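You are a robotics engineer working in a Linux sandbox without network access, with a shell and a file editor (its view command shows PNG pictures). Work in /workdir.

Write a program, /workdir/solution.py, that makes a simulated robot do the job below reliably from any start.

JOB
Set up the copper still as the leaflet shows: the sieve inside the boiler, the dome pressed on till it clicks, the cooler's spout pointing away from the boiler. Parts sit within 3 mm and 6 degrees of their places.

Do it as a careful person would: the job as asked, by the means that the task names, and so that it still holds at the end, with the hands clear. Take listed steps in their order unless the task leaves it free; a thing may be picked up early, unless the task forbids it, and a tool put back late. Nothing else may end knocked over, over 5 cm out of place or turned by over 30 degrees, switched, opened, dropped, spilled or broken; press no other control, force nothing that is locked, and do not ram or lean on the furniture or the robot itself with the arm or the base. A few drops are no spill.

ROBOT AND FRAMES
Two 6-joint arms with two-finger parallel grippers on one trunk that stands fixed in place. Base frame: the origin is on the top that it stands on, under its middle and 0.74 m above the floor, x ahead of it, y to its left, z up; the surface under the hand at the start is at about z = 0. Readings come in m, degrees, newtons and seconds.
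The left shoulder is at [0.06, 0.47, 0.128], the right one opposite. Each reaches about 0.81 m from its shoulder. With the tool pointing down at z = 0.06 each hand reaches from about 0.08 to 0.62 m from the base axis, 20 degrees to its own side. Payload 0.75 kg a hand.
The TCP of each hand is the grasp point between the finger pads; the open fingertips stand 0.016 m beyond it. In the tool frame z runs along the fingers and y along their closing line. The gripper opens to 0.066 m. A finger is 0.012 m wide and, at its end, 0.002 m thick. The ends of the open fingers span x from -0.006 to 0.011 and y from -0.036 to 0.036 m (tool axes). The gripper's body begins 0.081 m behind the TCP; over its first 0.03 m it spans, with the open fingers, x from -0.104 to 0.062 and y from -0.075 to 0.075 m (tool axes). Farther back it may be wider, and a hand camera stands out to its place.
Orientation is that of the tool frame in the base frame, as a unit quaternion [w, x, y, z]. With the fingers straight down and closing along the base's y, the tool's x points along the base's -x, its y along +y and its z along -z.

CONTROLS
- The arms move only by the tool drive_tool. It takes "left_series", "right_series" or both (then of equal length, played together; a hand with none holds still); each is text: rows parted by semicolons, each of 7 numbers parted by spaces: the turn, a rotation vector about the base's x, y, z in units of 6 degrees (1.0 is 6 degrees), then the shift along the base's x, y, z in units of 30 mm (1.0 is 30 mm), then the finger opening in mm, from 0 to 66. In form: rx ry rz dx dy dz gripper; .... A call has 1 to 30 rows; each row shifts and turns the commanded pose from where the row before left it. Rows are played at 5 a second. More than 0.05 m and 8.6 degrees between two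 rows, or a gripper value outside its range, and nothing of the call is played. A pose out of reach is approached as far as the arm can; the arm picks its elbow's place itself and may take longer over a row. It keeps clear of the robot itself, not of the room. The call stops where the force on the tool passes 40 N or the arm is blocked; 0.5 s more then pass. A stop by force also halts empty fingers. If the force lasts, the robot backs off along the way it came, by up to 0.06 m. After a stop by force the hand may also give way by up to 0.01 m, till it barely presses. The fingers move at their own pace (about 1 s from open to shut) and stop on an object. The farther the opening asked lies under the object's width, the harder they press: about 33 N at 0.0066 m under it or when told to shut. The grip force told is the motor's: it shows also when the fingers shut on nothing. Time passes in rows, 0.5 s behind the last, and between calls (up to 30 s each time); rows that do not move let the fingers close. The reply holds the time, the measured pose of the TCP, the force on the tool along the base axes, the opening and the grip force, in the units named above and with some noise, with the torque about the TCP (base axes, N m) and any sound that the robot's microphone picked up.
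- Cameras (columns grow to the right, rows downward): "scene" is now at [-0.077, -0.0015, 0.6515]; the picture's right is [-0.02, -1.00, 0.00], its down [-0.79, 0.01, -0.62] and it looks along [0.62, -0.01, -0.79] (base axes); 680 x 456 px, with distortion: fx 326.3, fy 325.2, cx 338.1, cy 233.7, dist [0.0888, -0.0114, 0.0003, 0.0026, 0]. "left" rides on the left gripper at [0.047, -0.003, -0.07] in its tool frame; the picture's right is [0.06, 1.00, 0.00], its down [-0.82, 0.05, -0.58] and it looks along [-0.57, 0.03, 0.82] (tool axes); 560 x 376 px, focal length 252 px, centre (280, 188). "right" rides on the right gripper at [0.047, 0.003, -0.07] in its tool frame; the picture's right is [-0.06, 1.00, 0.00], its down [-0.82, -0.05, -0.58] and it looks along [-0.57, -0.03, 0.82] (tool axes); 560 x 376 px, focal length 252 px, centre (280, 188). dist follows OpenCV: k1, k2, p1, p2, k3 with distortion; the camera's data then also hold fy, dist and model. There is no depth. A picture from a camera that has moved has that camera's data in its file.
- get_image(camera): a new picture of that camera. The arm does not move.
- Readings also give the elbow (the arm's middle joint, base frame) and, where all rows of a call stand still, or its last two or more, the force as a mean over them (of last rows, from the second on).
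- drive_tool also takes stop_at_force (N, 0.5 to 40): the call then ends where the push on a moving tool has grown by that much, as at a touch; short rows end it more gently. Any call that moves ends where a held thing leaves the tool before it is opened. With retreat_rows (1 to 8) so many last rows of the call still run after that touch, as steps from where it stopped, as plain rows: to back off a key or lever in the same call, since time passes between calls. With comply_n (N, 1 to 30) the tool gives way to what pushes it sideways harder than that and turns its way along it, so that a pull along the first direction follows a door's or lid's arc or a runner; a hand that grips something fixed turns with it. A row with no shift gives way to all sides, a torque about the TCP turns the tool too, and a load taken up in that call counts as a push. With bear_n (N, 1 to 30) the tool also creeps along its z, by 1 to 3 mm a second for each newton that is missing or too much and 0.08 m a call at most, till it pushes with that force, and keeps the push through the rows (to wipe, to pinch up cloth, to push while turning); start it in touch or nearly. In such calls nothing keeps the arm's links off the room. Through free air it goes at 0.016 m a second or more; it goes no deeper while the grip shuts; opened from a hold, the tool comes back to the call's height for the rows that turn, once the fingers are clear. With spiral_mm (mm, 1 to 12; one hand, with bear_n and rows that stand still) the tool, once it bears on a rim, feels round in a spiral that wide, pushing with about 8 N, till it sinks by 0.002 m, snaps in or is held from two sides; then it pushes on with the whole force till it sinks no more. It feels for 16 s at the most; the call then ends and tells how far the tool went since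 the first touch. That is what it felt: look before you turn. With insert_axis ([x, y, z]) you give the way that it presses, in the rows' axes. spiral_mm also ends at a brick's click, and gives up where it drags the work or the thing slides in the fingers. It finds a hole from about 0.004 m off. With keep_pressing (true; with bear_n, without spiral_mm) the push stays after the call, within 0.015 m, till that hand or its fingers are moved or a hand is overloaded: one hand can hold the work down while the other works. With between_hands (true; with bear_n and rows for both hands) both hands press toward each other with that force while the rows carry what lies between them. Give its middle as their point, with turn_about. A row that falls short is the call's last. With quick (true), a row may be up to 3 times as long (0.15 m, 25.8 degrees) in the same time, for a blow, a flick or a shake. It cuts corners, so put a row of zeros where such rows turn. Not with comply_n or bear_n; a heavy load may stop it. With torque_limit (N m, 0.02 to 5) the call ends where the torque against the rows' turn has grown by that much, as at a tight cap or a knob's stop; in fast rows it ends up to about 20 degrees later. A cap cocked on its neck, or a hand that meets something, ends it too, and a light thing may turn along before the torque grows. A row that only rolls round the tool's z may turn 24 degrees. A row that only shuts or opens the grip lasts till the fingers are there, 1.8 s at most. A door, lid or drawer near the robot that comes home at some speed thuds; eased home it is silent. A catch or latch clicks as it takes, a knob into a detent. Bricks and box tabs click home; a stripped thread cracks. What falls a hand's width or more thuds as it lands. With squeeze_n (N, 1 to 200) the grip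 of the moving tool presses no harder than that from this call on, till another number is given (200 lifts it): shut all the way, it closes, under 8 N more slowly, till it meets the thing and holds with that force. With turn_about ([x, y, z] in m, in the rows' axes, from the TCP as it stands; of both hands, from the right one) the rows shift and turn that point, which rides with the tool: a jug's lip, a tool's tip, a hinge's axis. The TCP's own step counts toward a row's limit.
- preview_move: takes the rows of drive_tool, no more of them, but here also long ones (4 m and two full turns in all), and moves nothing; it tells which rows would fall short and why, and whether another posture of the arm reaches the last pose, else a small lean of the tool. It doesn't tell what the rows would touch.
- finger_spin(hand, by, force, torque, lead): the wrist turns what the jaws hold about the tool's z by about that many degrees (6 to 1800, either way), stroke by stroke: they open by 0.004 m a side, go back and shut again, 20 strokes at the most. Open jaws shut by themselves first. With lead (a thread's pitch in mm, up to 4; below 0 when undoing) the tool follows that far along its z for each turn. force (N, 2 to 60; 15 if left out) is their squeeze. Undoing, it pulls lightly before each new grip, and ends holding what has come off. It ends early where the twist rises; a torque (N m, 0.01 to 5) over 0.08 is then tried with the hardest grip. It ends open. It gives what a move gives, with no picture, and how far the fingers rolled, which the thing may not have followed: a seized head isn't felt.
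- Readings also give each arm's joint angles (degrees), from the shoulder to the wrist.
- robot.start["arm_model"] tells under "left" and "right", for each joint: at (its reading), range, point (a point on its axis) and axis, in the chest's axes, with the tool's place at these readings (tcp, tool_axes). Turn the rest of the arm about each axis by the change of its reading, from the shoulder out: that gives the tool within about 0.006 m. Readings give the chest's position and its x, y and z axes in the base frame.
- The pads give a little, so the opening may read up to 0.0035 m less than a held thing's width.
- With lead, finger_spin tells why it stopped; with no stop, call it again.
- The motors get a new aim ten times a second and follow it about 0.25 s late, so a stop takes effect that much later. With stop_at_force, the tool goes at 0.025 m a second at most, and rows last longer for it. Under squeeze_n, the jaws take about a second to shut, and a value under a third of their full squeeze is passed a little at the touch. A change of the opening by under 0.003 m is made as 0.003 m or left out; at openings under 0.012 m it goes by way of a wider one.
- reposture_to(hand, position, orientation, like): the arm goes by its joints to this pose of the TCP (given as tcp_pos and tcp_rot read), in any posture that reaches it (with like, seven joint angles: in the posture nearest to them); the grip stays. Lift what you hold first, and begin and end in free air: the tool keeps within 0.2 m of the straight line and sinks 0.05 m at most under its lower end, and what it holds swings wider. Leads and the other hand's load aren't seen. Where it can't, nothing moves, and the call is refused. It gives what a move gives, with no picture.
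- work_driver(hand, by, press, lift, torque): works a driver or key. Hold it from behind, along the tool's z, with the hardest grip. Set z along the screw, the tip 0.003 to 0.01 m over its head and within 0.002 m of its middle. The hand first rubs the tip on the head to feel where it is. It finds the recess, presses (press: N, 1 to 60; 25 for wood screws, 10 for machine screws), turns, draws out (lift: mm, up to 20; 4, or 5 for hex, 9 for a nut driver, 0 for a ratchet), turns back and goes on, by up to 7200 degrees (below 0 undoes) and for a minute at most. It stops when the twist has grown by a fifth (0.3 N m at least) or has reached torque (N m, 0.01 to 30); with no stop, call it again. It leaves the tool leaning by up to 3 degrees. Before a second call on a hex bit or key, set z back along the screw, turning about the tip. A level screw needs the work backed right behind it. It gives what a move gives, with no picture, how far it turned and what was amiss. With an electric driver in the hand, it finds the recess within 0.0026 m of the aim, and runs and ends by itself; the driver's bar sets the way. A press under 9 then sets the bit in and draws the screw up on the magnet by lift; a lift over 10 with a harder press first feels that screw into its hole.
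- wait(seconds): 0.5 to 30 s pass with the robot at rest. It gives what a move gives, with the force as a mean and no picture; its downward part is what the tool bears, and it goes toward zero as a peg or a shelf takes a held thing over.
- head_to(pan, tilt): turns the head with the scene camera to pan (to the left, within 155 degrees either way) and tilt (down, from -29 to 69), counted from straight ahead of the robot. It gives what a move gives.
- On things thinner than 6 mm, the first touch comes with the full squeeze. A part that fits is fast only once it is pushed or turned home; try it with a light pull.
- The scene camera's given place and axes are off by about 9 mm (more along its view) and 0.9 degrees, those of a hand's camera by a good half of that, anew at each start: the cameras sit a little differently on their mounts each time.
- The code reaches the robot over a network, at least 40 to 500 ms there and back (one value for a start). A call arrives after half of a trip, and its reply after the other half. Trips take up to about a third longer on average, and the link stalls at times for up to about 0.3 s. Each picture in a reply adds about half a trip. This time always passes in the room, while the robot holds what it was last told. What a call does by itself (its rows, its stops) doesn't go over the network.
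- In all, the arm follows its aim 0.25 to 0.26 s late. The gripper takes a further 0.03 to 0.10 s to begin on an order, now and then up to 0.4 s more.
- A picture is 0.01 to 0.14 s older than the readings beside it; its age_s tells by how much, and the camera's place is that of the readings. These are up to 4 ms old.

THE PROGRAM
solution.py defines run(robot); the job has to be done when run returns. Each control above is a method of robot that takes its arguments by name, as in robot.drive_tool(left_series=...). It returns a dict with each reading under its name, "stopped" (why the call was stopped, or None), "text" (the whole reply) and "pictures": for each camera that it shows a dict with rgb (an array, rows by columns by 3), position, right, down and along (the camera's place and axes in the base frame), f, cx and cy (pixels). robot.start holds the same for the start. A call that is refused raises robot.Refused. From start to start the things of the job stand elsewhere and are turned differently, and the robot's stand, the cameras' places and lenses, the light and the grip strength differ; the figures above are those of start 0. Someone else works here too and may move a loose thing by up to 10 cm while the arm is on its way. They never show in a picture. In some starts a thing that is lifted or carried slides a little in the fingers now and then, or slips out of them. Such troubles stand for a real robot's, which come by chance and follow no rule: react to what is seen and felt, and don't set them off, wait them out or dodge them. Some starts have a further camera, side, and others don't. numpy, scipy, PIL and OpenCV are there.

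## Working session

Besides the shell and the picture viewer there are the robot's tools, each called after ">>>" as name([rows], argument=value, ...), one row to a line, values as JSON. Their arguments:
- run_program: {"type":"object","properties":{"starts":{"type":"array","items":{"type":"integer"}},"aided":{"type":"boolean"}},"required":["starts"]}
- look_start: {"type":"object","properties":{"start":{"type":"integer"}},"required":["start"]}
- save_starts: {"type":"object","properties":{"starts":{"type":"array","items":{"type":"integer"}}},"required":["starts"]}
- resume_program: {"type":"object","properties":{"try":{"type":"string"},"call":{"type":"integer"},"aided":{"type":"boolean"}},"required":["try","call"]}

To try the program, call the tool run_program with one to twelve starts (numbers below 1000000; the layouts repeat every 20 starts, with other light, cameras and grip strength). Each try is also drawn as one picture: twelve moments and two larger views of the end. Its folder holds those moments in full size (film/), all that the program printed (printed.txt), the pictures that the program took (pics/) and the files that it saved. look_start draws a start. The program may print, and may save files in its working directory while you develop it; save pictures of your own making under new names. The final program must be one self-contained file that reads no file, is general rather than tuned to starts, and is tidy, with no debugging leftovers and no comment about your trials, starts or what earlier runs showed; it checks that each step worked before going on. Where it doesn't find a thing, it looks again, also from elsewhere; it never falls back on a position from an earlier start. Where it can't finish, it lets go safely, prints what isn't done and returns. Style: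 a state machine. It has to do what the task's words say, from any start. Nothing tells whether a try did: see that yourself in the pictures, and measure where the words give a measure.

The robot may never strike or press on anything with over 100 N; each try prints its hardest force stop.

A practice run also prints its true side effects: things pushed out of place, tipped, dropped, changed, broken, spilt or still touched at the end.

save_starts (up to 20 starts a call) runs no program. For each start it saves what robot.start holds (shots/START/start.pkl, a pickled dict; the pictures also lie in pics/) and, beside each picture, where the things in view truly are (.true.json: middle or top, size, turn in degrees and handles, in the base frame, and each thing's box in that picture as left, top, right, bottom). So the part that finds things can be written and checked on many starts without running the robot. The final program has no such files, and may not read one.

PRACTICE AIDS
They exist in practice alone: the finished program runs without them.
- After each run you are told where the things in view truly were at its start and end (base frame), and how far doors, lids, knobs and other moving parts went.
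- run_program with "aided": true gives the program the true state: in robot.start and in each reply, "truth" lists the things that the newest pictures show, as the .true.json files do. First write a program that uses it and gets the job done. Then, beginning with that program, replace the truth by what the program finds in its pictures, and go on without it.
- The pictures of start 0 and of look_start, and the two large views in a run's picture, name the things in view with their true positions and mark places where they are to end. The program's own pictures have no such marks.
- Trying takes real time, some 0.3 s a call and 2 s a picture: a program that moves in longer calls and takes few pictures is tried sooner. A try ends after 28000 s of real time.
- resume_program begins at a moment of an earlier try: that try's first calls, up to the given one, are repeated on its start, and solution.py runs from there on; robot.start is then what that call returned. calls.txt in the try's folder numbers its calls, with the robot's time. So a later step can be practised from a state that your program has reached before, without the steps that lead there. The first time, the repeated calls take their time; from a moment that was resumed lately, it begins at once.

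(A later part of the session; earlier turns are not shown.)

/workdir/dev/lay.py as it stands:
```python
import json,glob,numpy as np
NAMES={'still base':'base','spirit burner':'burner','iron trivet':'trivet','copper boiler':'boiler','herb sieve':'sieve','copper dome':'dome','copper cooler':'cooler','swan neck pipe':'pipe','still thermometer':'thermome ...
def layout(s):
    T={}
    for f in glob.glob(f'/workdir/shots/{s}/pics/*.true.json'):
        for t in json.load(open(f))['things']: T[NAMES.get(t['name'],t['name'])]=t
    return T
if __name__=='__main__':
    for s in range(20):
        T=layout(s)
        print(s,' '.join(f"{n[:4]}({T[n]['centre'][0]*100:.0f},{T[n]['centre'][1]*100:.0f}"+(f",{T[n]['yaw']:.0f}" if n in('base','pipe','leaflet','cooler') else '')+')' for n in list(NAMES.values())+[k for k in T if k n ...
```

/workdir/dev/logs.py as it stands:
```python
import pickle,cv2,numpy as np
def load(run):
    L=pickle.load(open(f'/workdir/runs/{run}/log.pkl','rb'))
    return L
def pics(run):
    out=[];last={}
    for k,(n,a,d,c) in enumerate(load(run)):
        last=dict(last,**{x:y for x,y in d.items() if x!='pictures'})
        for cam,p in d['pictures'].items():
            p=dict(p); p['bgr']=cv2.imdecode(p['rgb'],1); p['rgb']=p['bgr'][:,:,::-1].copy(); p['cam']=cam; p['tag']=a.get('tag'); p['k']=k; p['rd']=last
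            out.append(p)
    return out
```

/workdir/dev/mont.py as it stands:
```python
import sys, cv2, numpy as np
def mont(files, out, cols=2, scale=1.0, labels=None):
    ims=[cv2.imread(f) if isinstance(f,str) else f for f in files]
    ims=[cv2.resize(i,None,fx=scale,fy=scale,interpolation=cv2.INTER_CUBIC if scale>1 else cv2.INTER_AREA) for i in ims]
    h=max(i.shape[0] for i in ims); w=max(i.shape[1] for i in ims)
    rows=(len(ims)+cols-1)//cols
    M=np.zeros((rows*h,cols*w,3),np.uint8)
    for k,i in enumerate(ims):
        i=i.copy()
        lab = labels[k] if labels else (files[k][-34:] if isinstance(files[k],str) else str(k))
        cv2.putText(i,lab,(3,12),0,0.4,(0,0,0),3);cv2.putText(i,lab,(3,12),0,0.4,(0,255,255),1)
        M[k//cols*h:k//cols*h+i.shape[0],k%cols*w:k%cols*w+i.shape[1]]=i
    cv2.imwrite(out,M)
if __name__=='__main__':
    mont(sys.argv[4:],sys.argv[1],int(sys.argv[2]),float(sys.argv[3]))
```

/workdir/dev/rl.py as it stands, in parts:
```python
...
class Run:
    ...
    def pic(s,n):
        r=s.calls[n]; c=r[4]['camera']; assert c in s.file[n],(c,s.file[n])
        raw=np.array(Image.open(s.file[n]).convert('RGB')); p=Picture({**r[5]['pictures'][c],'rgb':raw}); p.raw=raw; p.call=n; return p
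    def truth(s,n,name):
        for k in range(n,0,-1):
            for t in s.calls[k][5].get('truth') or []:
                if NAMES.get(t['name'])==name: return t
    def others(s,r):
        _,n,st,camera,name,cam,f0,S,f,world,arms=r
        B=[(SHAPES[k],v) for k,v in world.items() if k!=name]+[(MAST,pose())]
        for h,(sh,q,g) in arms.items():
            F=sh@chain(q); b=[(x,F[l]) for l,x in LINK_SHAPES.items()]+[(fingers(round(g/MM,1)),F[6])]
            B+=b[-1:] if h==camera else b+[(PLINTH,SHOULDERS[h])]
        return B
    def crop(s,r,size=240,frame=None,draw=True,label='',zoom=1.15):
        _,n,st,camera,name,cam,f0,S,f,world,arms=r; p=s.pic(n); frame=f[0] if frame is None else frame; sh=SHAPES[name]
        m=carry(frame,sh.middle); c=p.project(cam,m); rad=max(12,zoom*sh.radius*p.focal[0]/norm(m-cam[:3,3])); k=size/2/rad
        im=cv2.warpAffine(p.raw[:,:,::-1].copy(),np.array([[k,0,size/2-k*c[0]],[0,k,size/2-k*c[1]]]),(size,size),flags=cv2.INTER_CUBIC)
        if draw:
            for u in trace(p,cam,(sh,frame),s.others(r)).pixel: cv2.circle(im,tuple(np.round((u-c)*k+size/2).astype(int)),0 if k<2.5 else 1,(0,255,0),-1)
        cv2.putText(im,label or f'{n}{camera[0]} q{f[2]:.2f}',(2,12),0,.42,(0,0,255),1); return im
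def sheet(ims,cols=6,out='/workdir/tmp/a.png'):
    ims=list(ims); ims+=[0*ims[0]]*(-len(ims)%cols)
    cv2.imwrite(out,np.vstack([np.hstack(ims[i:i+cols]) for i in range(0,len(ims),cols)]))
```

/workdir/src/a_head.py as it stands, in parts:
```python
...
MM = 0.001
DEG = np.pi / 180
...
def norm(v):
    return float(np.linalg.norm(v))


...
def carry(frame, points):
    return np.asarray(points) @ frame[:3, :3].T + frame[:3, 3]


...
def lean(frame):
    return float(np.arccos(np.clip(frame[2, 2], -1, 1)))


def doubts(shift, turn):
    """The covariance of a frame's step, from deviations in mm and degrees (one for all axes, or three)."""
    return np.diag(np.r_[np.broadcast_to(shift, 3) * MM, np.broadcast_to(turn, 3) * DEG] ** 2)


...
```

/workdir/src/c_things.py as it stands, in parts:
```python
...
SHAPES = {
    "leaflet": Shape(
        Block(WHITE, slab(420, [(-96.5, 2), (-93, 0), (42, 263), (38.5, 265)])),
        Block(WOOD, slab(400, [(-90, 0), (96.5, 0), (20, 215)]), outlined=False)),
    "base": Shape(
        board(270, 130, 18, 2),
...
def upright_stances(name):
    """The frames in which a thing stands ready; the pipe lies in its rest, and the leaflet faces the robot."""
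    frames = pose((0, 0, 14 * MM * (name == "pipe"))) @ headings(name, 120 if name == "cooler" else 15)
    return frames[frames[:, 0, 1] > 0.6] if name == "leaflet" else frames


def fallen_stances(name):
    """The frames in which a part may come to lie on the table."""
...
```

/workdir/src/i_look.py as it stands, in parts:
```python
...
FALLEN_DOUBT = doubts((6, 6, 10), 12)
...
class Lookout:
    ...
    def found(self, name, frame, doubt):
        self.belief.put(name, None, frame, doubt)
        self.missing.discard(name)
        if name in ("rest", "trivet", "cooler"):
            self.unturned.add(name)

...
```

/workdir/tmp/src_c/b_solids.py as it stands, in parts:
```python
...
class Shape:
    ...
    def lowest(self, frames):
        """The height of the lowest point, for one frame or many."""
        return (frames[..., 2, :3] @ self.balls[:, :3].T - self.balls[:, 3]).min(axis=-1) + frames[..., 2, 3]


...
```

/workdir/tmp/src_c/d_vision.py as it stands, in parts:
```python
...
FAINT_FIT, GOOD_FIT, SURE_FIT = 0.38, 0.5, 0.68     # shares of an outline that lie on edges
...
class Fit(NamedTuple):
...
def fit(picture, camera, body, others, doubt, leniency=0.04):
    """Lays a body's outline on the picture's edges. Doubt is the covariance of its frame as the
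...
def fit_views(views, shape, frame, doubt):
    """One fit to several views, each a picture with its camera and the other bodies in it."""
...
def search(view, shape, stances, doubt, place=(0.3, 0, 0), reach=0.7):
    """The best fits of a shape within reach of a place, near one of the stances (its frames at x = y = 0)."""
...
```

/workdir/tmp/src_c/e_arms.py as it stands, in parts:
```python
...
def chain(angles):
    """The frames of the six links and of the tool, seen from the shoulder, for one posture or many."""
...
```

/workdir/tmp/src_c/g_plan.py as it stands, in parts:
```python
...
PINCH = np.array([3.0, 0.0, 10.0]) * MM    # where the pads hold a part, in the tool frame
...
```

```bash
cd /workdir/dev; export OMP_NUM_THREADS=1 OPENBLAS_NUM_THREADS=1; cat > t10.py <<'E'
from rl import *
# t10.py run name first last x y : replays inspect on the hand pictures between two calls
R=Run(sys.argv[1]); name=sys.argv[2]; a,b=int(sys.argv[3]),int(sys.argv[4]); shape=SHAPES[name]
recs=[]
for n in range(a,b+1):
    rs=[r for r in R.fits if r[1]==n and r[3]!='scene']
    if rs: r=list(rs[-1]); r[4]=name; recs.append(r)
views=[(R.pic(r[1]),r[5],R.others(r)) for r in recs]; f0=recs[0][9][name]; place=carry(f0,shape.middle)
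frames=[f0]
st=np.concatenate([upright_stances(name),fallen_stances(name)])
for v in views: frames+=[f.frame for f in search(v,shape,st,FALLEN_DOUBT,place,.15)[:5]]
F=[fit_views(views,shape,f,4*FALLEN_DOUBT) for f in frames]
for f in F: print(f'q{f.quality:.2f}x{f.length} {(carry(f.frame,shape.middle)/MM).round()} l{lean(f.frame)/DEG:.0f} low{shape.lowest(f.frame)/MM:.1f}')
best=max(F,key=lambda f:f.quality)
sheet([R.crop(r,260,frame=fr,draw=d,zoom=1.6) for fr,d in ((F[0].frame,0),(F[0].frame,1),(best.frame,1)) for r in recs],len(recs))
E
python t10.py 016_start4 thermometer 522 535
```

```text
q0.48x339 [145.  23.  15.] l90 low0.2
q0.03x171 [250.  46.  18.] l80 low4.2
q0.32x235 [151.  28. -39.] l168 low-55.5
q0.32x251 [148.  29. -29.] l175 low-44.2
q0.14x267 [209. -22.  11.] l93 low-4.0
q0.34x265 [138.  20.  -7.] l119 low-26.4
q0.25x109 [42. -5. 10.] l162 low-8.1
q0.32x68 [ 37. -16.  11.] l174 low-4.8
q0.72x55 [ 28. -30.  59.] l151 low39.7
q0.38x68 [ 37. -15.   8.] l176 low-6.7
q0.35x146 [45.  0. 21.] l173 low4.9
q0.31x165 [ 46. -29.  14.] l89 low-0.8
q0.41x240 [143.  31.   5.] l166 low-11.8
q0.27x41 [47. -1.  5.] l84 low-9.7
q0.32x245 [148.  31. -30.] l167 low-47.1
q0.32x248 [148.  29. -28.] l176 low-42.5
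```

View /workdir/tmp/a.png

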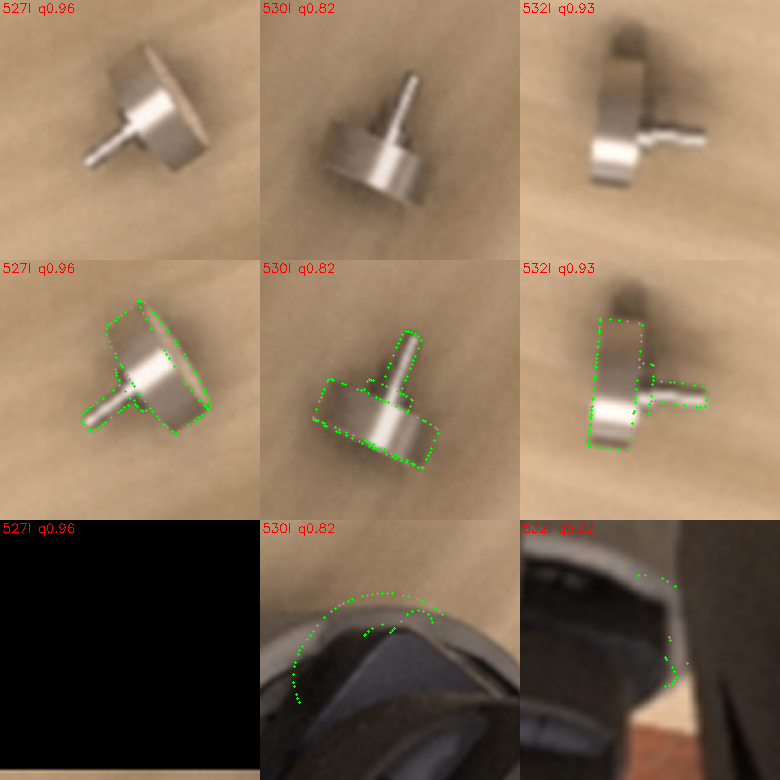

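```bash
cd /workdir/dev; export OMP_NUM_THREADS=1 OPENBLAS_NUM_THREADS=1; cat > t11.py <<'E'
from rl import *
import re
def fv(views, shape, frame, doubt, len_):
    fits = {}
    for k, (picture, camera, others) in 2 * list(enumerate(views)):
        known = np.linalg.inv(doubt) + sum(found.information for other, found in fits.items() if other != k and found.quality > GOOD_FIT)
        fits[k] = fit(picture, camera, (shape, frame), others, np.linalg.inv(known) + doubts(0.6, 0.5),len_)
        frame = fits[k].frame if fits[k].quality > GOOD_FIT else frame
    lengths = [found.length + 1 for found in fits.values()]
    return Fit(frame, known, np.average([found.quality for found in fits.values()], weights=lengths), sum(lengths))
for run in sys.argv[1:]:
  R=Run(run); last=0
  for l in open(R.dir+'/printed.txt'):
    m=re.match(r'== survey \S+ #(\d+)',l)
    if m: last=int(m[1])
    m=re.match(r'\s+inspect#(\d+) (\w+)',l)
    if not m: continue
    name=m[2]; a,b=last+1,int(m[1]); shape=SHAPES[name]; recs=[]
    for n in range(a,b+1):
        rs=[r for r in R.fits if r[1]==n and r[3]!='scene']
        if rs: r=list(rs[-1]); r[4]=name; recs.append(r)
    if not recs: continue
    views=[(R.pic(r[1]),r[5],R.others(r)) for r in recs]; f0=recs[0][9][name]; place=carry(f0,shape.middle); t=R.truth(b,name)
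    frames=[f0]; st=np.concatenate([upright_stances(name),fallen_stances(name)])
    for v in views: frames+=[f.frame for f in search(v,shape,st,FALLEN_DOUBT,place,.15)[:5]]
    out=f'{run[4:]} {b} {name[:6]:6}'
    for len_ in (.04,.2,.4):
        F=[f for f in (fv(views,shape,f,4*FALLEN_DOUBT,len_) for f in frames) if shape.lowest(f.frame)>-3*MM]
        ok=lambda f: norm(carry(f.frame,shape.middle)[:2]-t['centre'][:2])<(.02 if name=='cooler' else .009) and abs(lean(f.frame)/DEG-t['tilt'])<8
        for G in ([f for f in F if ok(f)],[f for f in F if not ok(f)]):
            g=max(G,key=lambda f:np.sqrt(f.length)*(f.quality-.4),default=None); out+=f' {g.quality:.2f}x{g.length:<4}' if g else ' -        '
        out+=' |'
    print(out,flush=True)
E
(python t11.py 016_start4 016_start18 016_start9 > ../tmp/o1 2>&1 &) ; timeout 570 python t11.py 016_start13 016_start2 016_start7 > ../tmp/o2 2>&1; cat ../tmp/o1 ../tmp/o2
```

```text
start4 109 trivet 0.95x1268 -         | 0.91x1265 -         | 0.86x1269 -         |
start4 399 pipe   0.85x735  0.50x721  | 0.82x739  -         | 0.79x739  -         |
start4 482 thermo 0.92x246  -         | 0.88x240  -         | 0.84x245  -         |
start4 535 thermo 0.48x339  0.72x55   | 0.58x323  0.49x243  | 0.70x334  0.32x145  |
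start4 550 thermo 0.40x313  0.53x269  | 0.49x303  0.52x262  | 0.68x297  0.53x261  |
start4 570 thermo -         -         | -         -         | -         -         |
start4 595 thermo -         0.56x255  | -         0.56x251  | -         0.55x251  |
start4 610 thermo -         0.74x29   | -         0.69x26   | -         0.67x27   |
start4 637 thermo -         0.59x231  | -         0.57x242  | -         0.56x239  |
start4 647 thermo 0.66x236  0.58x250  | 0.73x242  0.58x231  | 0.74x241  0.57x234  |
start18 80 burner -         0.05x290  | -         0.19x287  | -         0.43x278  |
start18 90 burner 0.91x314  0.18x105  | 0.88x316  0.22x101  | 0.86x317  0.35x103  |
start18 255 sieve  0.94x516  -         | 0.91x518  -         | 0.86x519  -         |
start18 391 cooler 0.82x524  0.10x345  | 0.81x523  0.08x367  | 0.80x525  0.29x246  |
start18 517 pipe   0.95x530  0.24x164  | 0.91x523  0.10x215  | 0.87x524  0.29x398  |
start18 599 thermo 0.87x244  -         | 0.88x247  0.41x226  | 0.87x247  0.40x211  |
start18 642 thermo 0.98x227  0.37x239  | 0.93x230  0.42x240  | 0.89x223  0.50x245  |
start9 324 cooler 0.91x338  0.87x365  | 0.89x333  0.85x361  | 0.85x339  0.82x363  |
start9 403 pipe   0.89x746  0.29x501  | 0.88x755  0.30x705  | 0.85x751  0.38x660  |
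start9 535 thermo -         0.72x239  | -         0.76x242  | -         0.77x248  |
start9 648 thermo 0.76x270  0.73x266  | 0.77x271  0.74x273  | 0.82x264  0.72x261  |
start9 699 thermo 0.68x263  0.33x51   | 0.71x266  0.35x61   | 0.79x269  0.58x270  |
start13 319 cooler 0.76x430  0.61x529  | 0.77x429  0.61x532  | 0.77x431  0.67x572  |
start13 548 pipe   0.79x568  0.25x314  | 0.76x570  -         | 0.73x567  0.27x399  |
start13 687 thermo 0.56x311  0.40x244  | 0.67x314  0.40x249  | 0.79x311  0.53x30   |
start13 727 thermo 0.47x263  0.50x216  | 0.56x264  0.34x235  | 0.68x274  0.43x232  |
start13 749 thermo -         0.49x58   | -         0.33x130  | -         0.36x244  |
start13 784 thermo 0.71x265  0.64x249  | 0.78x260  0.62x262  | 0.82x268  0.64x292  |
start13 793 thermo 0.53x337  0.43x226  | 0.64x329  0.46x245  | 0.76x330  0.56x229  |
start2 215 sieve  -         0.36x191  | -         0.52x56   | -         0.49x71   |
start2 223 sieve  0.83x496  -         | 0.81x489  -         | 0.80x483  -         |
start2 315 dome   0.98x465  0.67x619  | 0.94x466  0.65x611  | 0.89x461  0.61x635  |
start2 368 dome   0.93x452  0.44x481  | 0.90x451  0.40x471  | 0.86x453  0.53x377  |
start2 500 pipe   0.92x805  -         | 0.88x804  -         | 0.84x802  -         |
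start2 556 pipe   0.94x851  -         | 0.92x852  -         | 0.88x851  -         |
start2 646 thermo 0.93x242  0.61x83   | 0.90x244  0.40x207  | 0.85x241  0.58x82   |
start7 121 trivet 0.95x1145 -         | 0.91x1142 -         | 0.87x1143 -         |
start7 149 trivet 0.92x969  -         | 0.90x970  -         | 0.87x972  -         |
start7 168 trivet 0.89x1081 -         | 0.88x1081 -         | 0.86x1082 -         |
start7 249 trivet 0.89x1079 -         | 0.88x1092 -         | 0.86x1094 -         |
start7 307 trivet 0.91x945  -         | 0.89x949  -         | 0.86x945  -         |
start7 361 trivet 0.91x999  -         | 0.89x995  0.38x777  | 0.86x997  0.38x796  |
```

```bash
cd /workdir; awk '/FORCED DROP thermo/,/inspect#648/' runs/016_start9/printed.txt | cut -c1-230 | grep -v -E '^    #[0-9]+ t[0-9]+ . n[0-9]{2}' | head -90
```

```text
Setback: FORCED DROP thermometer share 0.36 z 0.082
== recover thermometer #525 cpu62 
    #526 t1040 r n2 go[0. 0. 0.] miss[0.19 0.19 0.1 ] F[-2.2, -1.0, -0.8] gap53.6/0.1 right joints allow a turn about the tool's z of: [120.0, -230.0]
== survey thermometer #526 cpu62 
      fit#531 r stand q0.33x67 d[ 0.32 -0.06  0.16  0.04 -0.02 -0.09] m2.3
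    inspect#535 thermometer  [ 355. -287.   15.] lean179 low0.6 ([0.423, -0.31, 0.095], [0.075, 0.116], 22) 7.5s
== choose thermometer #536 cpu70 
== approach thermometer #536 cpu75 right tilt-126 cost63.6
      fit thermometer r#539 q0.85x117 m1.6  d[ 0.87 -0.56 -0.6   0.59  1.88  0.02] sz2.1
      fit thermometer r#541 q0.86x110 m0.5  d[-0.42  0.22 -0.02  0.02  0.02  0.  ] sz2.1
    #542 t1093 r n5 go[-11.46   5.1   -9.44] miss[ 0.44  0.1  -0.74] F[4.9, 1.1, -1.9] gap53.4/0.0 right joints allow a turn about the tool's z of: [320.0, -20.0]
      fit thermometer r#543 q0.87x101 m1.1  d[ 0.59  0.24  0.13  0.09  0.03 -0.01] sz2.2
    #544 t1096 r n5 go[-3.98  1.82 -2.52] miss[-0.02 -0.22  1.32] F[2.4, -0.2, -0.9] gap53.4/0.1 right joints allow a turn about the tool's z of: [320.0, -20.0]
    #545 t1097 r n5 go[-3.35  1.55 -3.36] miss[ 1.96 -0.55  2.76] F[5.2, -0.1, 3.7] gap53.6/0.5 right joints allow a turn about the tool's z of: [320.0, -20.0]
    #546 t1099 r n5 go[-3.33  1.16 -3.56] miss[ 2.13 -0.66  3.25] F[5.3, -0.2, 5.6] gap53.4/0.1 right joints allow a turn about the tool's z of: [320.0, -20.0]
    #547 t1101 r n5 go[-3.16  1.05 -3.79] miss[ 2.56 -0.93  2.9 ] F[4.5, -1.6, 8.4] gap53.2/0.1 right joints allow a turn about the tool's z of: [320.0, -20.0]
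    #548 t1102 r n5 go[-3.24  1.1  -3.4 ] miss[ 2.23 -0.72  2.99] F[7.3, -1.0, 13.6] gap53.2/0.1 right joints allow a turn about the tool's z of: [320.0, -20.0]
    #549 t1104 r n5 go[-2.43  0.76 -2.97] miss[ 1.73 -0.66  2.57] F[7.6, -1.2, 15.3] gap53.2/0.0 right joints allow a turn about the tool's z of: [320.0, -20.0]
    #550 t1106 r n5 go[-1.88  0.64 -2.53] miss[ 1.26 -0.05  2.13] F[7.1, -3.4, 17.4] gap53.2/0.0 right joints allow a turn about the tool's z of: [320.0, -20.0]
    #551 t1108 r n5 go[-1.37  0.15 -2.12] miss[0.67 0.27 1.82] F[8.5, -3.1, 21.6] gap53.2/0.1 right joints allow a turn about the tool's z of: [320.0, -20.0]
    #552 t1109 r n5 go[-0.79 -0.18 -1.79] miss[0.01 0.28 1.11] F[9.5, -1.6, 24.3] gap53.2/0.0 right joints allow a turn about the tool's z of: [320.0, -20.0]
    #553 t1111 r n5 go[-0.15 -0.25 -1.2 ] miss[-0.46  0.44  1.19] F[7.1, -1.7, 25.4] gap53.4/0.3 right joints allow a turn about the tool's z of: [320.0, -20.0]
      fit thermometer r#554 q0.85x110 m3.3  d[ 0.33 -0.1  -0.33  0.01 -0.04 -0.02] sz2.2
    #555 t1113 r n5 go[ 0.63 -0.44 -1.59] miss[-0.93  0.74  1.18] F[6.8, -2.3, 27.5] gap53.6/0.4 right joints allow a turn about the tool's z of: [320.0, -20.0]
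    #556 t1115 r n5 go[ 0.89 -0.67 -1.19] miss[-1.26  0.48  1.18] F[5.2, -2.8, 29.9] gap53.6/0.3 right joints allow a turn about the tool's z of: [320.0, -20.0]
    #557 t1117 r n5 go[ 1.1  -0.45 -1.23] miss[-1.42  0.46  0.93] F[4.4, -2.3, 31.3] gap53.6/0.9 right joints allow a turn about the tool's z of: [320.0, -20.0]
    #558 t1118 r n5 go[ 1.12 -0.31 -1.17] miss[-1.12  0.6   0.77] F[3.7, -2.2, 32.8] gap53.6/1.1 right joints allow a turn about the tool's z of: [320.0, -20.0]
    #559 t1120 r n5 go[ 0.92 -0.42 -1.03] miss[-1.04  0.42  0.92] F[-0.6, -3.7, 32.8] gap53.6/1.3 right joints allow a turn about the tool's z of: [320.0, -20.0]
    #560 t1122 r n5 go[ 0.93 -0.33 -0.99] miss[-0.7   0.44  0.59] F[0.8, -1.9, 35.4] gap53.8/1.6 right joints allow a turn about the tool's z of: [320.0, -20.0]
    #561 t1124 r n5 go[ 0.66 -0.34 -0.74] miss[-0.48  0.74  0.54] F[-0.3, -2.6, 35.7] gap53.8/1.1 right joints allow a turn about the tool's z of: [320.0, -20.0]
    #562 t1125 r n5 go[ 0.45 -0.59 -0.64] miss[-0.27  0.57  0.25] F[-0.5, -2.3, 37.2] gap53.8/1.9 right joints allow a turn about the tool's z of: [320.0, -20.0]
    #563 t1127 r n5 go[ 0.22 -0.49 -0.39] miss[-0.22  0.6   0.4 ] F[-1.5, -2.1, 37.8] gap53.8/1.4 right joints allow a turn about the tool's z of: [320.0, -20.0]
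    #564 t1129 r n5 go[ 0.21 -0.57 -0.41] miss[-0.28  0.67  0.5 ] F[-1.4, -2.6, 38.6] gap53.8/1.7 right joints allow a turn about the tool's z of: [320.0, -20.0]
== grasp thermometer #564 cpu76 
    #565 t1130 r n2 go[0. 0. 0.] miss[-0.71 -3.19  1.1 ] F[-1.0, 1.6, 2.3] gap45.6/1.8 right joints allow a turn about the tool's z of: [320.0, -20.0] stops so far: 1, the hardest at 45 N stopped in row 1 (right hand): the force o
   est thermometer [ 356.07 -286.72   27.83] lean179.2 in base [-19.32 276.12  27.77  50.84 171.85  -0.76] truth ([0.423, -0.31, 0.095], [0.075, 0.116], 22, -25.0)
Setback: the right arm was stopped: stopped in row 1 (right hand): the force on the tool passed its limit at 45 N (the readings are from after the stop); the commanded pose is now the measured one
== recover thermometer #565 cpu76 
    #566 t1131 r n2 go[0. 0. 0.] miss[ 0.11  0.2  -0.1 ] F[0.0, 0.1, 2.1] gap54.4/0.1 right joints allow a turn about the tool's z of: [320.0, -20.0] stops so far: 1, the hardest at 45 N
== survey thermometer #568 cpu76 
      fit#571 s rest q0.41x182 d[-0.11  0.06 -0.11 -0.07 -0.    0.08] m1.9
    find#571 s rest [ 416. -271.    0.] yaw-103 lean0 ([0.427, -0.268, 0.037], -100.0, 0) 2.4s
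    turn#571 s rest margin 33 yaw-103 True -100.0
    turn#574 r rest margin 52 yaw-103 False -100.0
== choose thermometer #576 cpu79 
== approach thermometer #576 cpu86 right tilt144 cost72.6
      fit thermometer r#578 q0.27x109 m3.4  d[0. 0. 0. 0. 0. 0.] sz2.3
Setback: the thermometer is not where it was
== recover thermometer #578 cpu86 
    #579 t1178 r n2 go[0. 0. 0.] miss[ 0.1   0.2  -0.01] F[-3.4, -2.1, -0.1] gap54.2/0.1 right joints allow a turn about the tool's z of: [130.0, -210.0] stops so far: 1, the hardest at 45 N
== survey thermometer #579 cpu86 
== choose thermometer #581 cpu86 
== approach thermometer #581 cpu92 right tilt144 cost74.0
      fit thermometer r#583 q0.28x111 m3.0  d[0. 0. 0. 0. 0. 0.] sz2.4
Setback: the thermometer is not where it was
== recover thermometer #583 cpu92 
    #584 t1194 r n2 go[0. 0. 0.] miss[0.19 0.2  0.1 ] F[-4.0, -0.4, 0.6] gap54.2/0.0 right joints allow a turn about the tool's z of: [130.0, -210.0] stops so far: 1, the hardest at 45 N
== survey thermometer #584 cpu92 
== choose thermometer #586 cpu92 
== approach thermometer #586 cpu99 right tilt-132 cost69.9
      fit thermometer r#588 q0.72x112 m1.7  d[-1.16  0.02 -0.   -0.23 -0.44 -0.04] sz2.4
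      fit thermometer r#590 q0.78x110 m1.0  d[-0.57  0.15  0.02 -0.07 -0.2   0.05] sz2.5
    #591 t1214 r n5 go[  6.82  -8.56 -10.6 ] miss[-0.23  1.14 -0.2 ] F[0.4, 1.0, 1.6] gap54.2/0.0 right joints allow a turn about the tool's z of: [30.0, -310.0] stops so far: 1, the hardest at 45 N
      fit thermometer r#592 q0.80x106 m0.5  d[ 0.3  -0.13 -0.02 -0.02 -0.06  0.02] sz2.5
    #593 t1216 r n5 go[ 0.35 -0.99  0.08] miss[-0.45 -0.81 -0.09] F[0.9, 1.2, 1.4] gap54.2/0.1 right joints allow a turn about the tool's z of: [30.0, -310.0] stops so far: 1, the hardest at 45 N
    #594 t1218 r n5 go[ 0.45  0.42 -0.  ] miss[-0.46 -0.63 -1.4 ] F[1.6, 0.6, 0.0] gap54.2/0.2 right joints allow a turn about the tool's z of: [30.0, -310.0] stops so far: 1, the hardest at 45 N
    #595 t1220 r n5 go[0.75 0.09 0.48] miss[ 0.25 -0.79  0.04] F[-0.3, -1.0, 1.0] gap54.2/0.0 right joints allow a turn about the tool's z of: [30.0, -310.0] stops so far: 1, the hardest at 45 N
    #596 t1222 r n5 go[ 2.24 -2.52 -3.68] miss[0.08 1.24 1.27] F[-0.6, 0.3, 2.2] gap54.2/0.1 right joints allow a turn about the tool's z of: [30.0, -310.0] stops so far: 1, the hardest at 45 N
    #597 t1223 r n5 go[ 1.66 -3.17 -3.6 ] miss[-0.86  1.37  2.29] F[-2.5, 0.1, 6.2] gap54.4/0.9 right joints allow a turn about the tool's z of: [30.0, -310.0] stops so far: 1, the hardest at 45 N
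    #598 t1225 r n5 go[ 1.74 -2.77 -3.86] miss[ 0.66 -0.04 -0.53] F[0.3, 0.3, 5.3] gap54.2/0.2 right joints allow a turn about the tool's z of: [30.0, -310.0] stops so far: 1, the hardest at 45 N
    #599 t1227 r n5 go[ 0.26 -1.1  -0.99] miss[0.13 0.41 0.69] F[-2.0, 0.1, 7.7] gap54.2/0.3 right joints allow a turn about the tool's z of: [30.0, -310.0] stops so far: 1, the hardest at 45 N
      fit thermometer r#600 q0.80x109 m1.0  d[ 0.78 -0.31 -0.03 -0.04  0.04 -0.2 ] sz2.5
    #601 t1229 r n5 go[ 0.54 -0.77 -0.83] miss[-0.43 -0.04  0.72] F[-2.5, 0.9, 9.9] gap54.6/2.0 right joints allow a turn about the tool's z of: [30.0, -310.0] stops so far: 1, the hardest at 45 N
== grasp thermometer #601 cpu99 
    #602 t1231 r n2 go[0. 0. 0.] miss[ 3.79 -3.21  1.21] F[-0.2, -0.1, 11.2] gap0.0/18.5 right joints allow a turn about the tool's z of: [30.0, -310.0] stops so far: 1, the hardest at 45 N
   est thermometer [ 354.33 -290.01   27.96] lean179.7 in base [-17.03 279.07  27.95  51.31 172.47  -0.4 ] truth ([0.375, -0.308, 0.014], [0.0, 0.028], 180, 122.0)
Setback: the fingers did not close on the thermometer
== recover thermometer #602 cpu99 
    #603 t1233 r n2 go[0. 0. 0.] miss[-0.11  3.9  -2.1 ] F[1.6, 1.5, 4.7] gap53.6/0.1 right joints allow a turn about the tool's z of: [30.0, -310.0] stops so far: 1, the hardest at 45 N
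== survey thermometer #605 cpu99 
      fit#607 s stand q0.05x75 d[ 0.    0.01 -0.   -0.    0.   -0.  ] m0.1
      fit#607 s thermometer q0.37x41 d[-0.26  0.54 -0.04 -0.02 -0.02 -0.05] m1.0
      fit#607 s stand q0.05x75 d[ 0.    0.01 -0.   -0.    0.   -0.  ] m0.1
      fit#607 s thermometer q0.36x41 d[-0.26  0.54 -0.04 -0.02 -0.02 -0.05] m1.0
      fit#607 s stand q0.05x75 d[ 0.    0.01 -0.   -0.    0.   -0.  ] m0.1
      fit#607 s thermometer q0.37x41 d[-0.26  0.54 -0.04 -0.02 -0.02 -0.05] m1.0
    find#607 s stand [ 332. -250.    0.] yaw78 lean0 ([0.336, -0.249, 0.014], -101.0, 0) 0.4s
    find#607 s thermometer [ 354. -290.   28.] yaw-25 lean180 ([0.375, -0.308, 0.014], 122.0, 180) 0.2s
== choose thermometer #607 cpu100 
== approach thermometer #607 cpu105 right tilt-120 cost61.0
```

```bash
cd /workdir/dev; export OMP_NUM_THREADS=1 OPENBLAS_NUM_THREADS=1; python t10.py 016_start9 thermometer 518 535 | sort -r | head -5
```

```text
q0.72x248 [ 355. -287.   14.] l179 low0.2
q0.71x244 [ 355. -287.   14.] l180 low0.2
q0.64x248 [ 355. -285.   13.] l171 low-3.2
q0.64x243 [ 356. -286.   12.] l169 low-4.1
q0.58x247 [ 356. -284.   11.] l159 low-7.9
```

View /workdir/tmp/a.png

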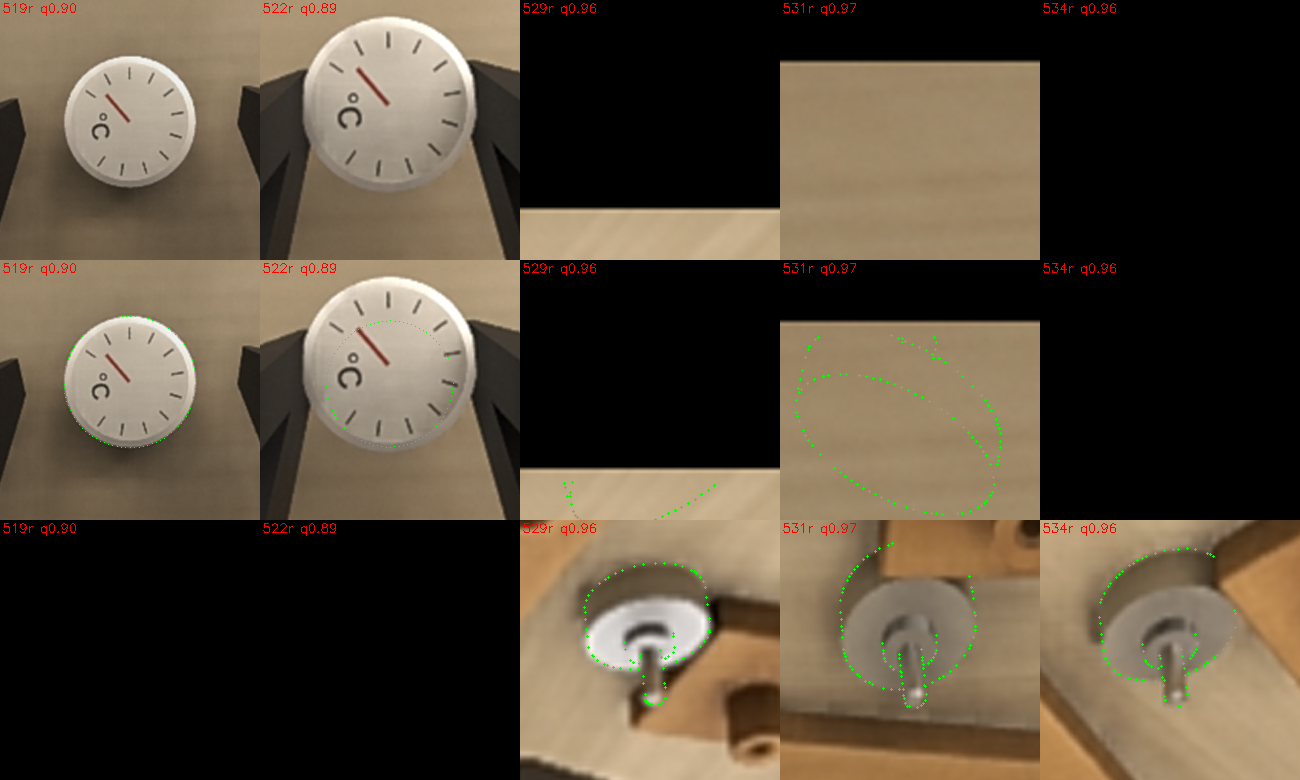

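```bash
cd /workdir/dev; cat ed.py; sed -n 1,261p ../src/b_solids.py
```

```text
def sub(f,a,b):
    f='/workdir/'+f; s=open(f).read(); assert s.count(a)==1,(f,a,s.count(a)); open(f,'w').write(s.replace(a,b))
def cut(f,a,b,new):
    f='/workdir/'+f; s=open(f).read(); i=s.index(a); j=s.index(b,i+1) if b else len(s); open(f,'w').write(s[:i]+new+s[j:])


# ---------------------------------------------------------------- solids

TABLE, WOOD, IRON, COPPER, BRASS, STEEL, WHITE, ROBOT = range(8)
PLAIN, CREASE, ONE_SIDED, UNSEEN = range(4)     # an edge shows as a border; always; from its first face; never
SKIN = 0.4 * MM     # solids are this much thinner to a ray, so that none hides its own outline


def spread(length, pitch=1.0):
    """Evenly spaced shares of a length."""
    count = max(1, int(length / pitch + 0.37))
    return (np.arange(count) + 0.5) / count


def circle(radius, pitch=1.0):
    angle = spread(2 * np.pi * radius, pitch) * 2 * np.pi
    return np.c_[np.cos(angle), np.sin(angle), 0 * angle]


def box_corners(low, high):
    return np.array(list(itertools.product(*zip(low, high))), float)


def clip_rays(planes, eye, rays):
    """Where rays enter and leave the convex solid given by its planes."""
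    height = planes[:, :3] @ eye + planes[:, 3]
    rate = rays @ planes[:, :3].T
    reach = -height / np.where(np.abs(rate) < 1e-9, 1e-9, rate)
    enter = np.where(rate <= -1e-9, reach, 0).max(axis=1)
    leave = np.where(rate > -1e-9, reach, np.inf).min(axis=1)
    return np.maximum(enter, 0), leave


class Solid:
    """A piece of a shape.

    edges: rows of point, tangent, the two faces' normals and when the edge shows.
    rounds: rows of axis point, axis, radius and the normal's radial and axial share; the
    outline of these surfaces slides with the point of view.
    balls: rows of point and radius that stand in for the solid when it moves.
    """

    def __init__(self, material):
        self.material = material
        self.edges, self.rounds, self.balls = np.zeros((0, 13)), np.zeros((0, 9)), np.zeros((0, 4))

    def add_edges(self, points, tangent, first, second, kind=PLAIN):
        columns = [np.broadcast_to(c, points.shape) for c in (points * MM, tangent, first, second)]
        self.edges = np.vstack([self.edges, np.c_[np.hstack(columns), np.full(len(points), kind)]])

    def add_rounds(self, points, axis, radii, normal):
        count = len(points)
        rows = np.c_[points * MM, np.tile(axis, (count, 1)), radii * MM, np.tile(normal, (count, 1))]
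        self.rounds = np.vstack([self.rounds, rows])

    def add_balls(self, points, radius=0):
        self.balls = np.vstack([self.balls, np.c_[points, np.full(len(points), radius)] * MM])


class Lathe(Solid):
    """A turned solid. Its (radius, height) profile runs outward, up, inward and down;
    a third entry tells when that corner shows."""
    CELL = 0.2

    def __init__(self, material, profile, x=0.0):
        super().__init__(material)
        corners = np.array([c[:2] for c in profile], float)
        sides = np.roll(corners, -1, axis=0) - corners
        normals = unit(np.c_[sides[:, 1], -sides[:, 0]])
        for k, (r, z) in enumerate(corners):
            before, after, mark = normals[k - 1], normals[k], profile[k][2:]
            if r > 0 and (mark or before[0] * after[1] > before[1] * after[0]):
                self.add_balls(circle(r, 2 + r / 4) * r + [x, 0, z])
                if UNSEEN not in mark:
                    out = circle(r)
                    self.add_edges(out * r + [x, 0, z], np.cross(UP, out), out * before[0] + UP * before[1],
                                   out * after[0] + UP * after[1], *mark)
            if abs(after[0]) > 0.05 and r + sides[k, 0] / 2 > 0:
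                along = corners[k] + np.outer(spread(norm(sides[k])), sides[k])
                self.add_rounds(np.outer(along[:, 1], UP) + [x, 0, 0], UP, along[:, 0], after)
                for r, z in along[14:-7:14] if after[0] > 0 else ():
                    self.add_balls(circle(r, 2 + r / 4) * r + [x, 0, z])
        radius, low, high = corners[:, 0].max(), corners[:, 1].min(), corners[:, 1].max()
        self.origin = np.array([x, 0, low - 1]) * MM
        self.corners = box_corners((x - radius, -radius, low), (x + radius, radius, high)) * MM
        self.planes = np.unique(ConvexHull(self.corners).equations.round(9), axis=0)
        section = np.zeros((int((high - low + 2) / self.CELL), int((radius + 1) / self.CELL)), np.uint8)
        cv2.fillPoly(section, [np.round((corners - [0, low - 1]) / self.CELL).astype(np.int32)], 1)
        self.section = cv2.erode(section, cv2.getStructuringElement(cv2.MORPH_ELLIPSE, (5, 5))) > 0
        self.field = cv2.distanceTransform(1 - section, cv2.DIST_L2, 5)

    def hit(self, eye, rays):
        enter, leave = clip_rays(self.planes, eye, rays)
        result = np.full(len(rays), np.inf)
        chosen = np.flatnonzero(enter < leave)
        if len(chosen):
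            span = (leave - enter)[chosen]
            steps = np.linspace(0, 1, int(span.max() / (1.2 * MM)) + 2)
            depth = (enter[chosen, None] + span[:, None] * steps).astype(np.float32)
            start, ray = (eye - self.origin).astype(np.float32), rays[chosen].astype(np.float32)
            x, y, z = (start[k] + ray[:, k, None] * depth for k in range(3))
            scale = np.float32(1 / (self.CELL * MM))
            column = np.minimum((np.sqrt(x * x + y * y) * scale + 0.5).astype(int), self.section.shape[1] - 1)
            inside = self.section[(z * scale + 0.5).astype(int), column]
            result[chosen] = np.where(inside, depth, np.inf).min(axis=1)
        return result

    def distance(self, points):
        x, y, z = (points - self.origin).T / (self.CELL * MM)
        cells = np.array([z, np.hypot(x, y)])
        nearest = np.clip(cells, 0, np.array(self.field.shape)[:, None] - 1)
        within = self.field[tuple((nearest + 0.5).astype(int))]
        return np.sqrt(within ** 2 + ((cells - nearest) ** 2).sum(axis=0)) * self.CELL * MM


class Disc(Solid):
    """A round patch of colour that faces up and takes no room."""

    def __init__(self, material, radius, height):
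        super().__init__(material)
        out = circle(radius)
        self.add_edges(out * radius + height * UP, np.cross(UP, out), UP, 1e-3 * out - UP, ONE_SIDED)
        self.corners = self.edges[:1, :3]

    def hit(self, eye, rays):
        return np.full(len(rays), np.inf)

    def distance(self, points):
        return np.full(len(points), np.inf)


class Tube(Solid):
    """A round bar along a line of points."""

    def __init__(self, material, points, radius, outlined=True):
        super().__init__(material)
        points = np.array(points, float)
        self.bars = [(a * MM, unit(b - a), norm(b - a) * MM) for a, b in zip(points, points[1:])]
        self.radius = radius * MM
        self.corners = box_corners(points.min(axis=0) - radius, points.max(axis=0) + radius) * MM
            self.add_balls(np.linspace(a, b, int(norm(b - a) / radius) + 2), radius)
            if outlined:
                along = a + np.outer(spread(norm(b - a)), b - a)
                self.add_rounds(along, unit(b - a), np.full(len(along), radius), (1, 0))

    def hit(self, eye, rays):
        result = np.full(len(rays), np.inf)
        for start, axis, length in self.bars:
            offset, slant = start - eye, rays @ axis
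            along = np.clip((slant * (rays @ offset) - offset @ axis) / np.maximum(1 - slant ** 2, 1e-9), 0, length)
            nearest = offset + np.outer(along, axis)
            depth = dot(nearest, rays)
            inside = (self.radius - SKIN) ** 2 - (dot(nearest, nearest) - depth ** 2)
            result = np.minimum(result, np.where((inside > 0) & (depth > 0), depth - np.sqrt(np.abs(inside)), np.inf))
        return result

    def distance(self, points):
        offsets = [points - start - np.outer(np.clip((points - start) @ axis, 0, length), axis)
                   for start, axis, length in self.bars]
        return np.sqrt(np.min([dot(offset, offset) for offset in offsets], axis=0)) - self.radius


class Block(Solid):
    """The convex hull of some corners."""

    def __init__(self, material, corners, outlined=True):
        super().__init__(material)
        corners = np.array(corners, float)
        hull = ConvexHull(corners)
        self.corners = corners * MM
        self.planes = np.unique(hull.equations.round(9), axis=0) * [1, 1, 1, MM]
        self.add_balls(corners)
        for face, neighbours in enumerate(hull.neighbors):
            for other in neighbours[neighbours > face]:
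                first, second = hull.equations[[face, other], :3]
                a, b = corners[np.intersect1d(hull.simplices[face], hull.simplices[other])]
                self.add_balls(a + np.outer(spread(norm(b - a), 9), b - a))
                if outlined and first @ second < 0.999:
                    self.add_edges(a + np.outer(spread(norm(b - a)), b - a), unit(b - a), first, second)

    def hit(self, eye, rays):
        enter, leave = clip_rays(self.planes + [0, 0, 0, SKIN], eye, rays)
        return np.where(enter < leave, enter, np.inf)

    def distance(self, points):
        return (self.planes[:, :3] @ points.T + self.planes[:, 3:]).max(axis=0)


class Shape:
    """A rigid thing made of solids."""

    def __init__(self, *solids):
        self.solids = solids
        self.edges = np.vstack([s.edges for s in solids])
        self.rounds = np.vstack([s.rounds for s in solids])
        self.balls = np.vstack([s.balls for s in solids])
        counts = [len(s.edges) for s in solids] + 2 * [len(s.rounds) for s in solids]
        self.owners = np.repeat(np.arange(len(counts)) % len(solids), counts)   # the solid of each sample
        self.materials = np.array([s.material for s in solids])[self.owners]
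        corners = np.vstack([s.corners for s in solids])
        self.middle = (corners.min(axis=0) + corners.max(axis=0)) / 2
        self.radius = (np.linalg.norm(self.balls[:, :3] - self.middle, axis=1) + self.balls[:, 3]).max() + MM

    def outline(self, eye):
        """Sample numbers, points, tangents, outward directions and crease flags, as seen from eye."""
        e, r = self.edges, self.rounds
        view = eye - e[:, :3]
        first, second = dot(view, e[:, 6:9]) > 0, dot(view, e[:, 9:12]) > 0
        crease = first & second & (e[:, 12] == CREASE)
        shown = np.flatnonzero((first != second) & (first | (e[:, 12] != ONE_SIDED)) | crease)
        e = e[shown]
        pieces = [(shown, e[:, :3], e[:, 3:6], e[:, 6:9] + e[:, 9:12], crease[shown])]
        view, axis = eye - r[:, :3], r[:, 3:6]
        height = dot(view, axis)
        flat = view - axis * height[:, None]
        cosine = (r[:, 6] - r[:, 8] * height / r[:, 7]) / np.maximum(np.linalg.norm(flat, axis=1), 1e-9)
        shown = np.flatnonzero(np.abs(cosine) < 1)
        r, axis, flat, cosine = r[shown], axis[shown], unit(flat[shown]), cosine[shown, None]
        for k, side in enumerate((1, -1)):
            out = flat * cosine + side * np.cross(axis, flat) * np.sqrt(1 - cosine ** 2)
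            pieces.append((shown + len(self.edges) + k * len(self.rounds), r[:, :3] + out * r[:, 6:7],
                           axis * r[:, 7:8] - out * r[:, 8:9], out * r[:, 7:8] + axis * r[:, 8:9],
                           np.zeros(len(r), bool)))
        return [np.concatenate(column) for column in zip(*pieces)]

    def hit(self, eye, rays):
        """Distance to the first surface along each ray, and its material."""
        depth, material = np.full(len(rays), np.inf), np.full(len(rays), TABLE)
        offset = self.middle - eye
        near = np.flatnonzero(offset @ offset - np.maximum(rays @ offset, 0) ** 2 < self.radius ** 2)
        for solid in self.solids if len(near) else ():
            found = solid.hit(eye, rays[near])
            closer = found < depth[near]
            depth[near[closer]], material[near[closer]] = found[closer], solid.material
        return depth, material

    def distance(self, points):
        return np.min([solid.distance(points) for solid in self.solids], axis=0)

    def lowest(self, frames):
        """The height of the lowest point, for one frame or many."""
        return (frames[..., 2, :3] @ self.balls[:, :3].T - self.balls[:, 3]).min(axis=-1) + frames[..., 2, 3]


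def gaps(movers, shape, frame, enough=0.04):
    """How near the movers, each a shape with a series of frames, come to a body at each of their frames."""
    result, back = np.full(len(movers[0][1]), enough), inverse(frame)
    middle = carry(frame, shape.middle)
    for mover, frames in movers:
        middles = frames[:, :3, :3] @ mover.middle + frames[:, :3, 3]
        near = np.flatnonzero(dot(middles - middle, middles - middle) < (mover.radius + shape.radius + enough) ** 2)
        if len(near):
            near = near[shape.distance(carry(back, middles[near])) < mover.radius + enough]
        if len(near):
            local = back @ frames[near]
            points = mover.balls[:, :3] @ local[:, :3, :3].transpose(0, 2, 1) + local[:, None, :3, 3]
            found = shape.distance(points.reshape(-1, 3)).reshape(len(near), -1) - mover.balls[:, 3]
            result[near] = np.minimum(result[near], found.min(axis=1))
    return result
```

```bash
cd /workdir/dev; export OMP_NUM_THREADS=1 OPENBLAS_NUM_THREADS=1; cat > t12.py <<'E'
from lib import *
for d in sorted(glob.glob('/workdir/runs/01[456]_*')):
    L=pickle.load(open(d+'/log.pkl','rb')); st=0; out=[]; worst=0; cnt=0
    for r in L:
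        if r[0]!='drive': continue
        _,n,state,hand,q0,l0,R,leads,q,F,T=r
        if state=='approach' and len(R)==5 and abs(abs(leads[0,5]-leads[1,5])-2*DEG)<1e-6:
            t0,t1,t2=chain(q0)[6],chain(R[-1])[6],chain(q)[6]; w=t0[:3,2]
            adv=(carry(t1,PINCH)-carry(t0,PINCH))@w; gone=(carry(t2,PINCH)-carry(t0,PINCH))@w
            st=0 if gone>adv/2 else st+adv-gone; worst=max(worst,st); cnt+=1
        else:
            if cnt: out.append(f'{cnt}:{worst/MM:.0f}')
            st=worst=cnt=0
    print(d[-11:],*out)
E
python t12.py
```

```text
/014_start0 4:0 4:0 8:0 11:0 4:0 4:0 8:0 8:0 3:0 5:0 14:0
/014_start1 7:0 6:0 4:0 3:0 4:0 15:0 6:0 5:1 7:0
014_start10 9:0 6:1 8:1 4:0 3:0 5:0 9:0 8:0 7:3 7:0
/014_start5 9:0 9:0 5:0 5:0 6:0 4:0 4:0 4:1 5:0 8:0 7:3
/014_start6 5:0 5:0 4:0 3:0 5:0 4:0 5:0 4:0 4:0 6:0
/014_start8 7:0 6:0 6:0 7:0 14:1 8:0 7:0 8:0 4:0 5:0 8:0
015_start11 4:0 7:0 9:0 6:0 4:1 8:0 7:0 8:0
015_start12 6:0 6:1 6:0 6:0 6:0 5:1 7:1 5:0
015_start14 7:0 3:0 10:0 4:0 5:0 4:0 4:0 6:0
015_start15 5:0 9:0 8:0 4:0 9:0 3:0 9:0 10:0
015_start16 5:1 5:0 4:0 10:0 4:0 7:0 3:0 7:1 7:0 5:0
015_start18 6:0 3:0 5:0 5:0 9:0 7:0 13:0 3:0 7:0
016_start13 6:3 4:0 4:2 4:0 4:0 4:0 5:0 8:0 9:0 9:0
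016_start18 7:0 4:0 3:0 9:0 5:0 3:0 4:0 4:0 5:0 5:0 5:0 5:0 8:0 7:0 9:0
/016_start2 5:0 3:0 4:0 9:0 6:1 3:0 7:0 4:0 5:0 9:0 4:0 5:1 8:0 5:0
/016_start4 3:0 4:0 5:0 10:3 4:0 6:0 4:0 5:0 4:0 4:0 3:0
/016_start7 5:0 4:0 4:0
/016_start9 3:0 4:0 7:0 4:0 11:1 3:0 3:0 3:0 10:0 3:0 3:0 20:22 8:3 4:0 5:0
```

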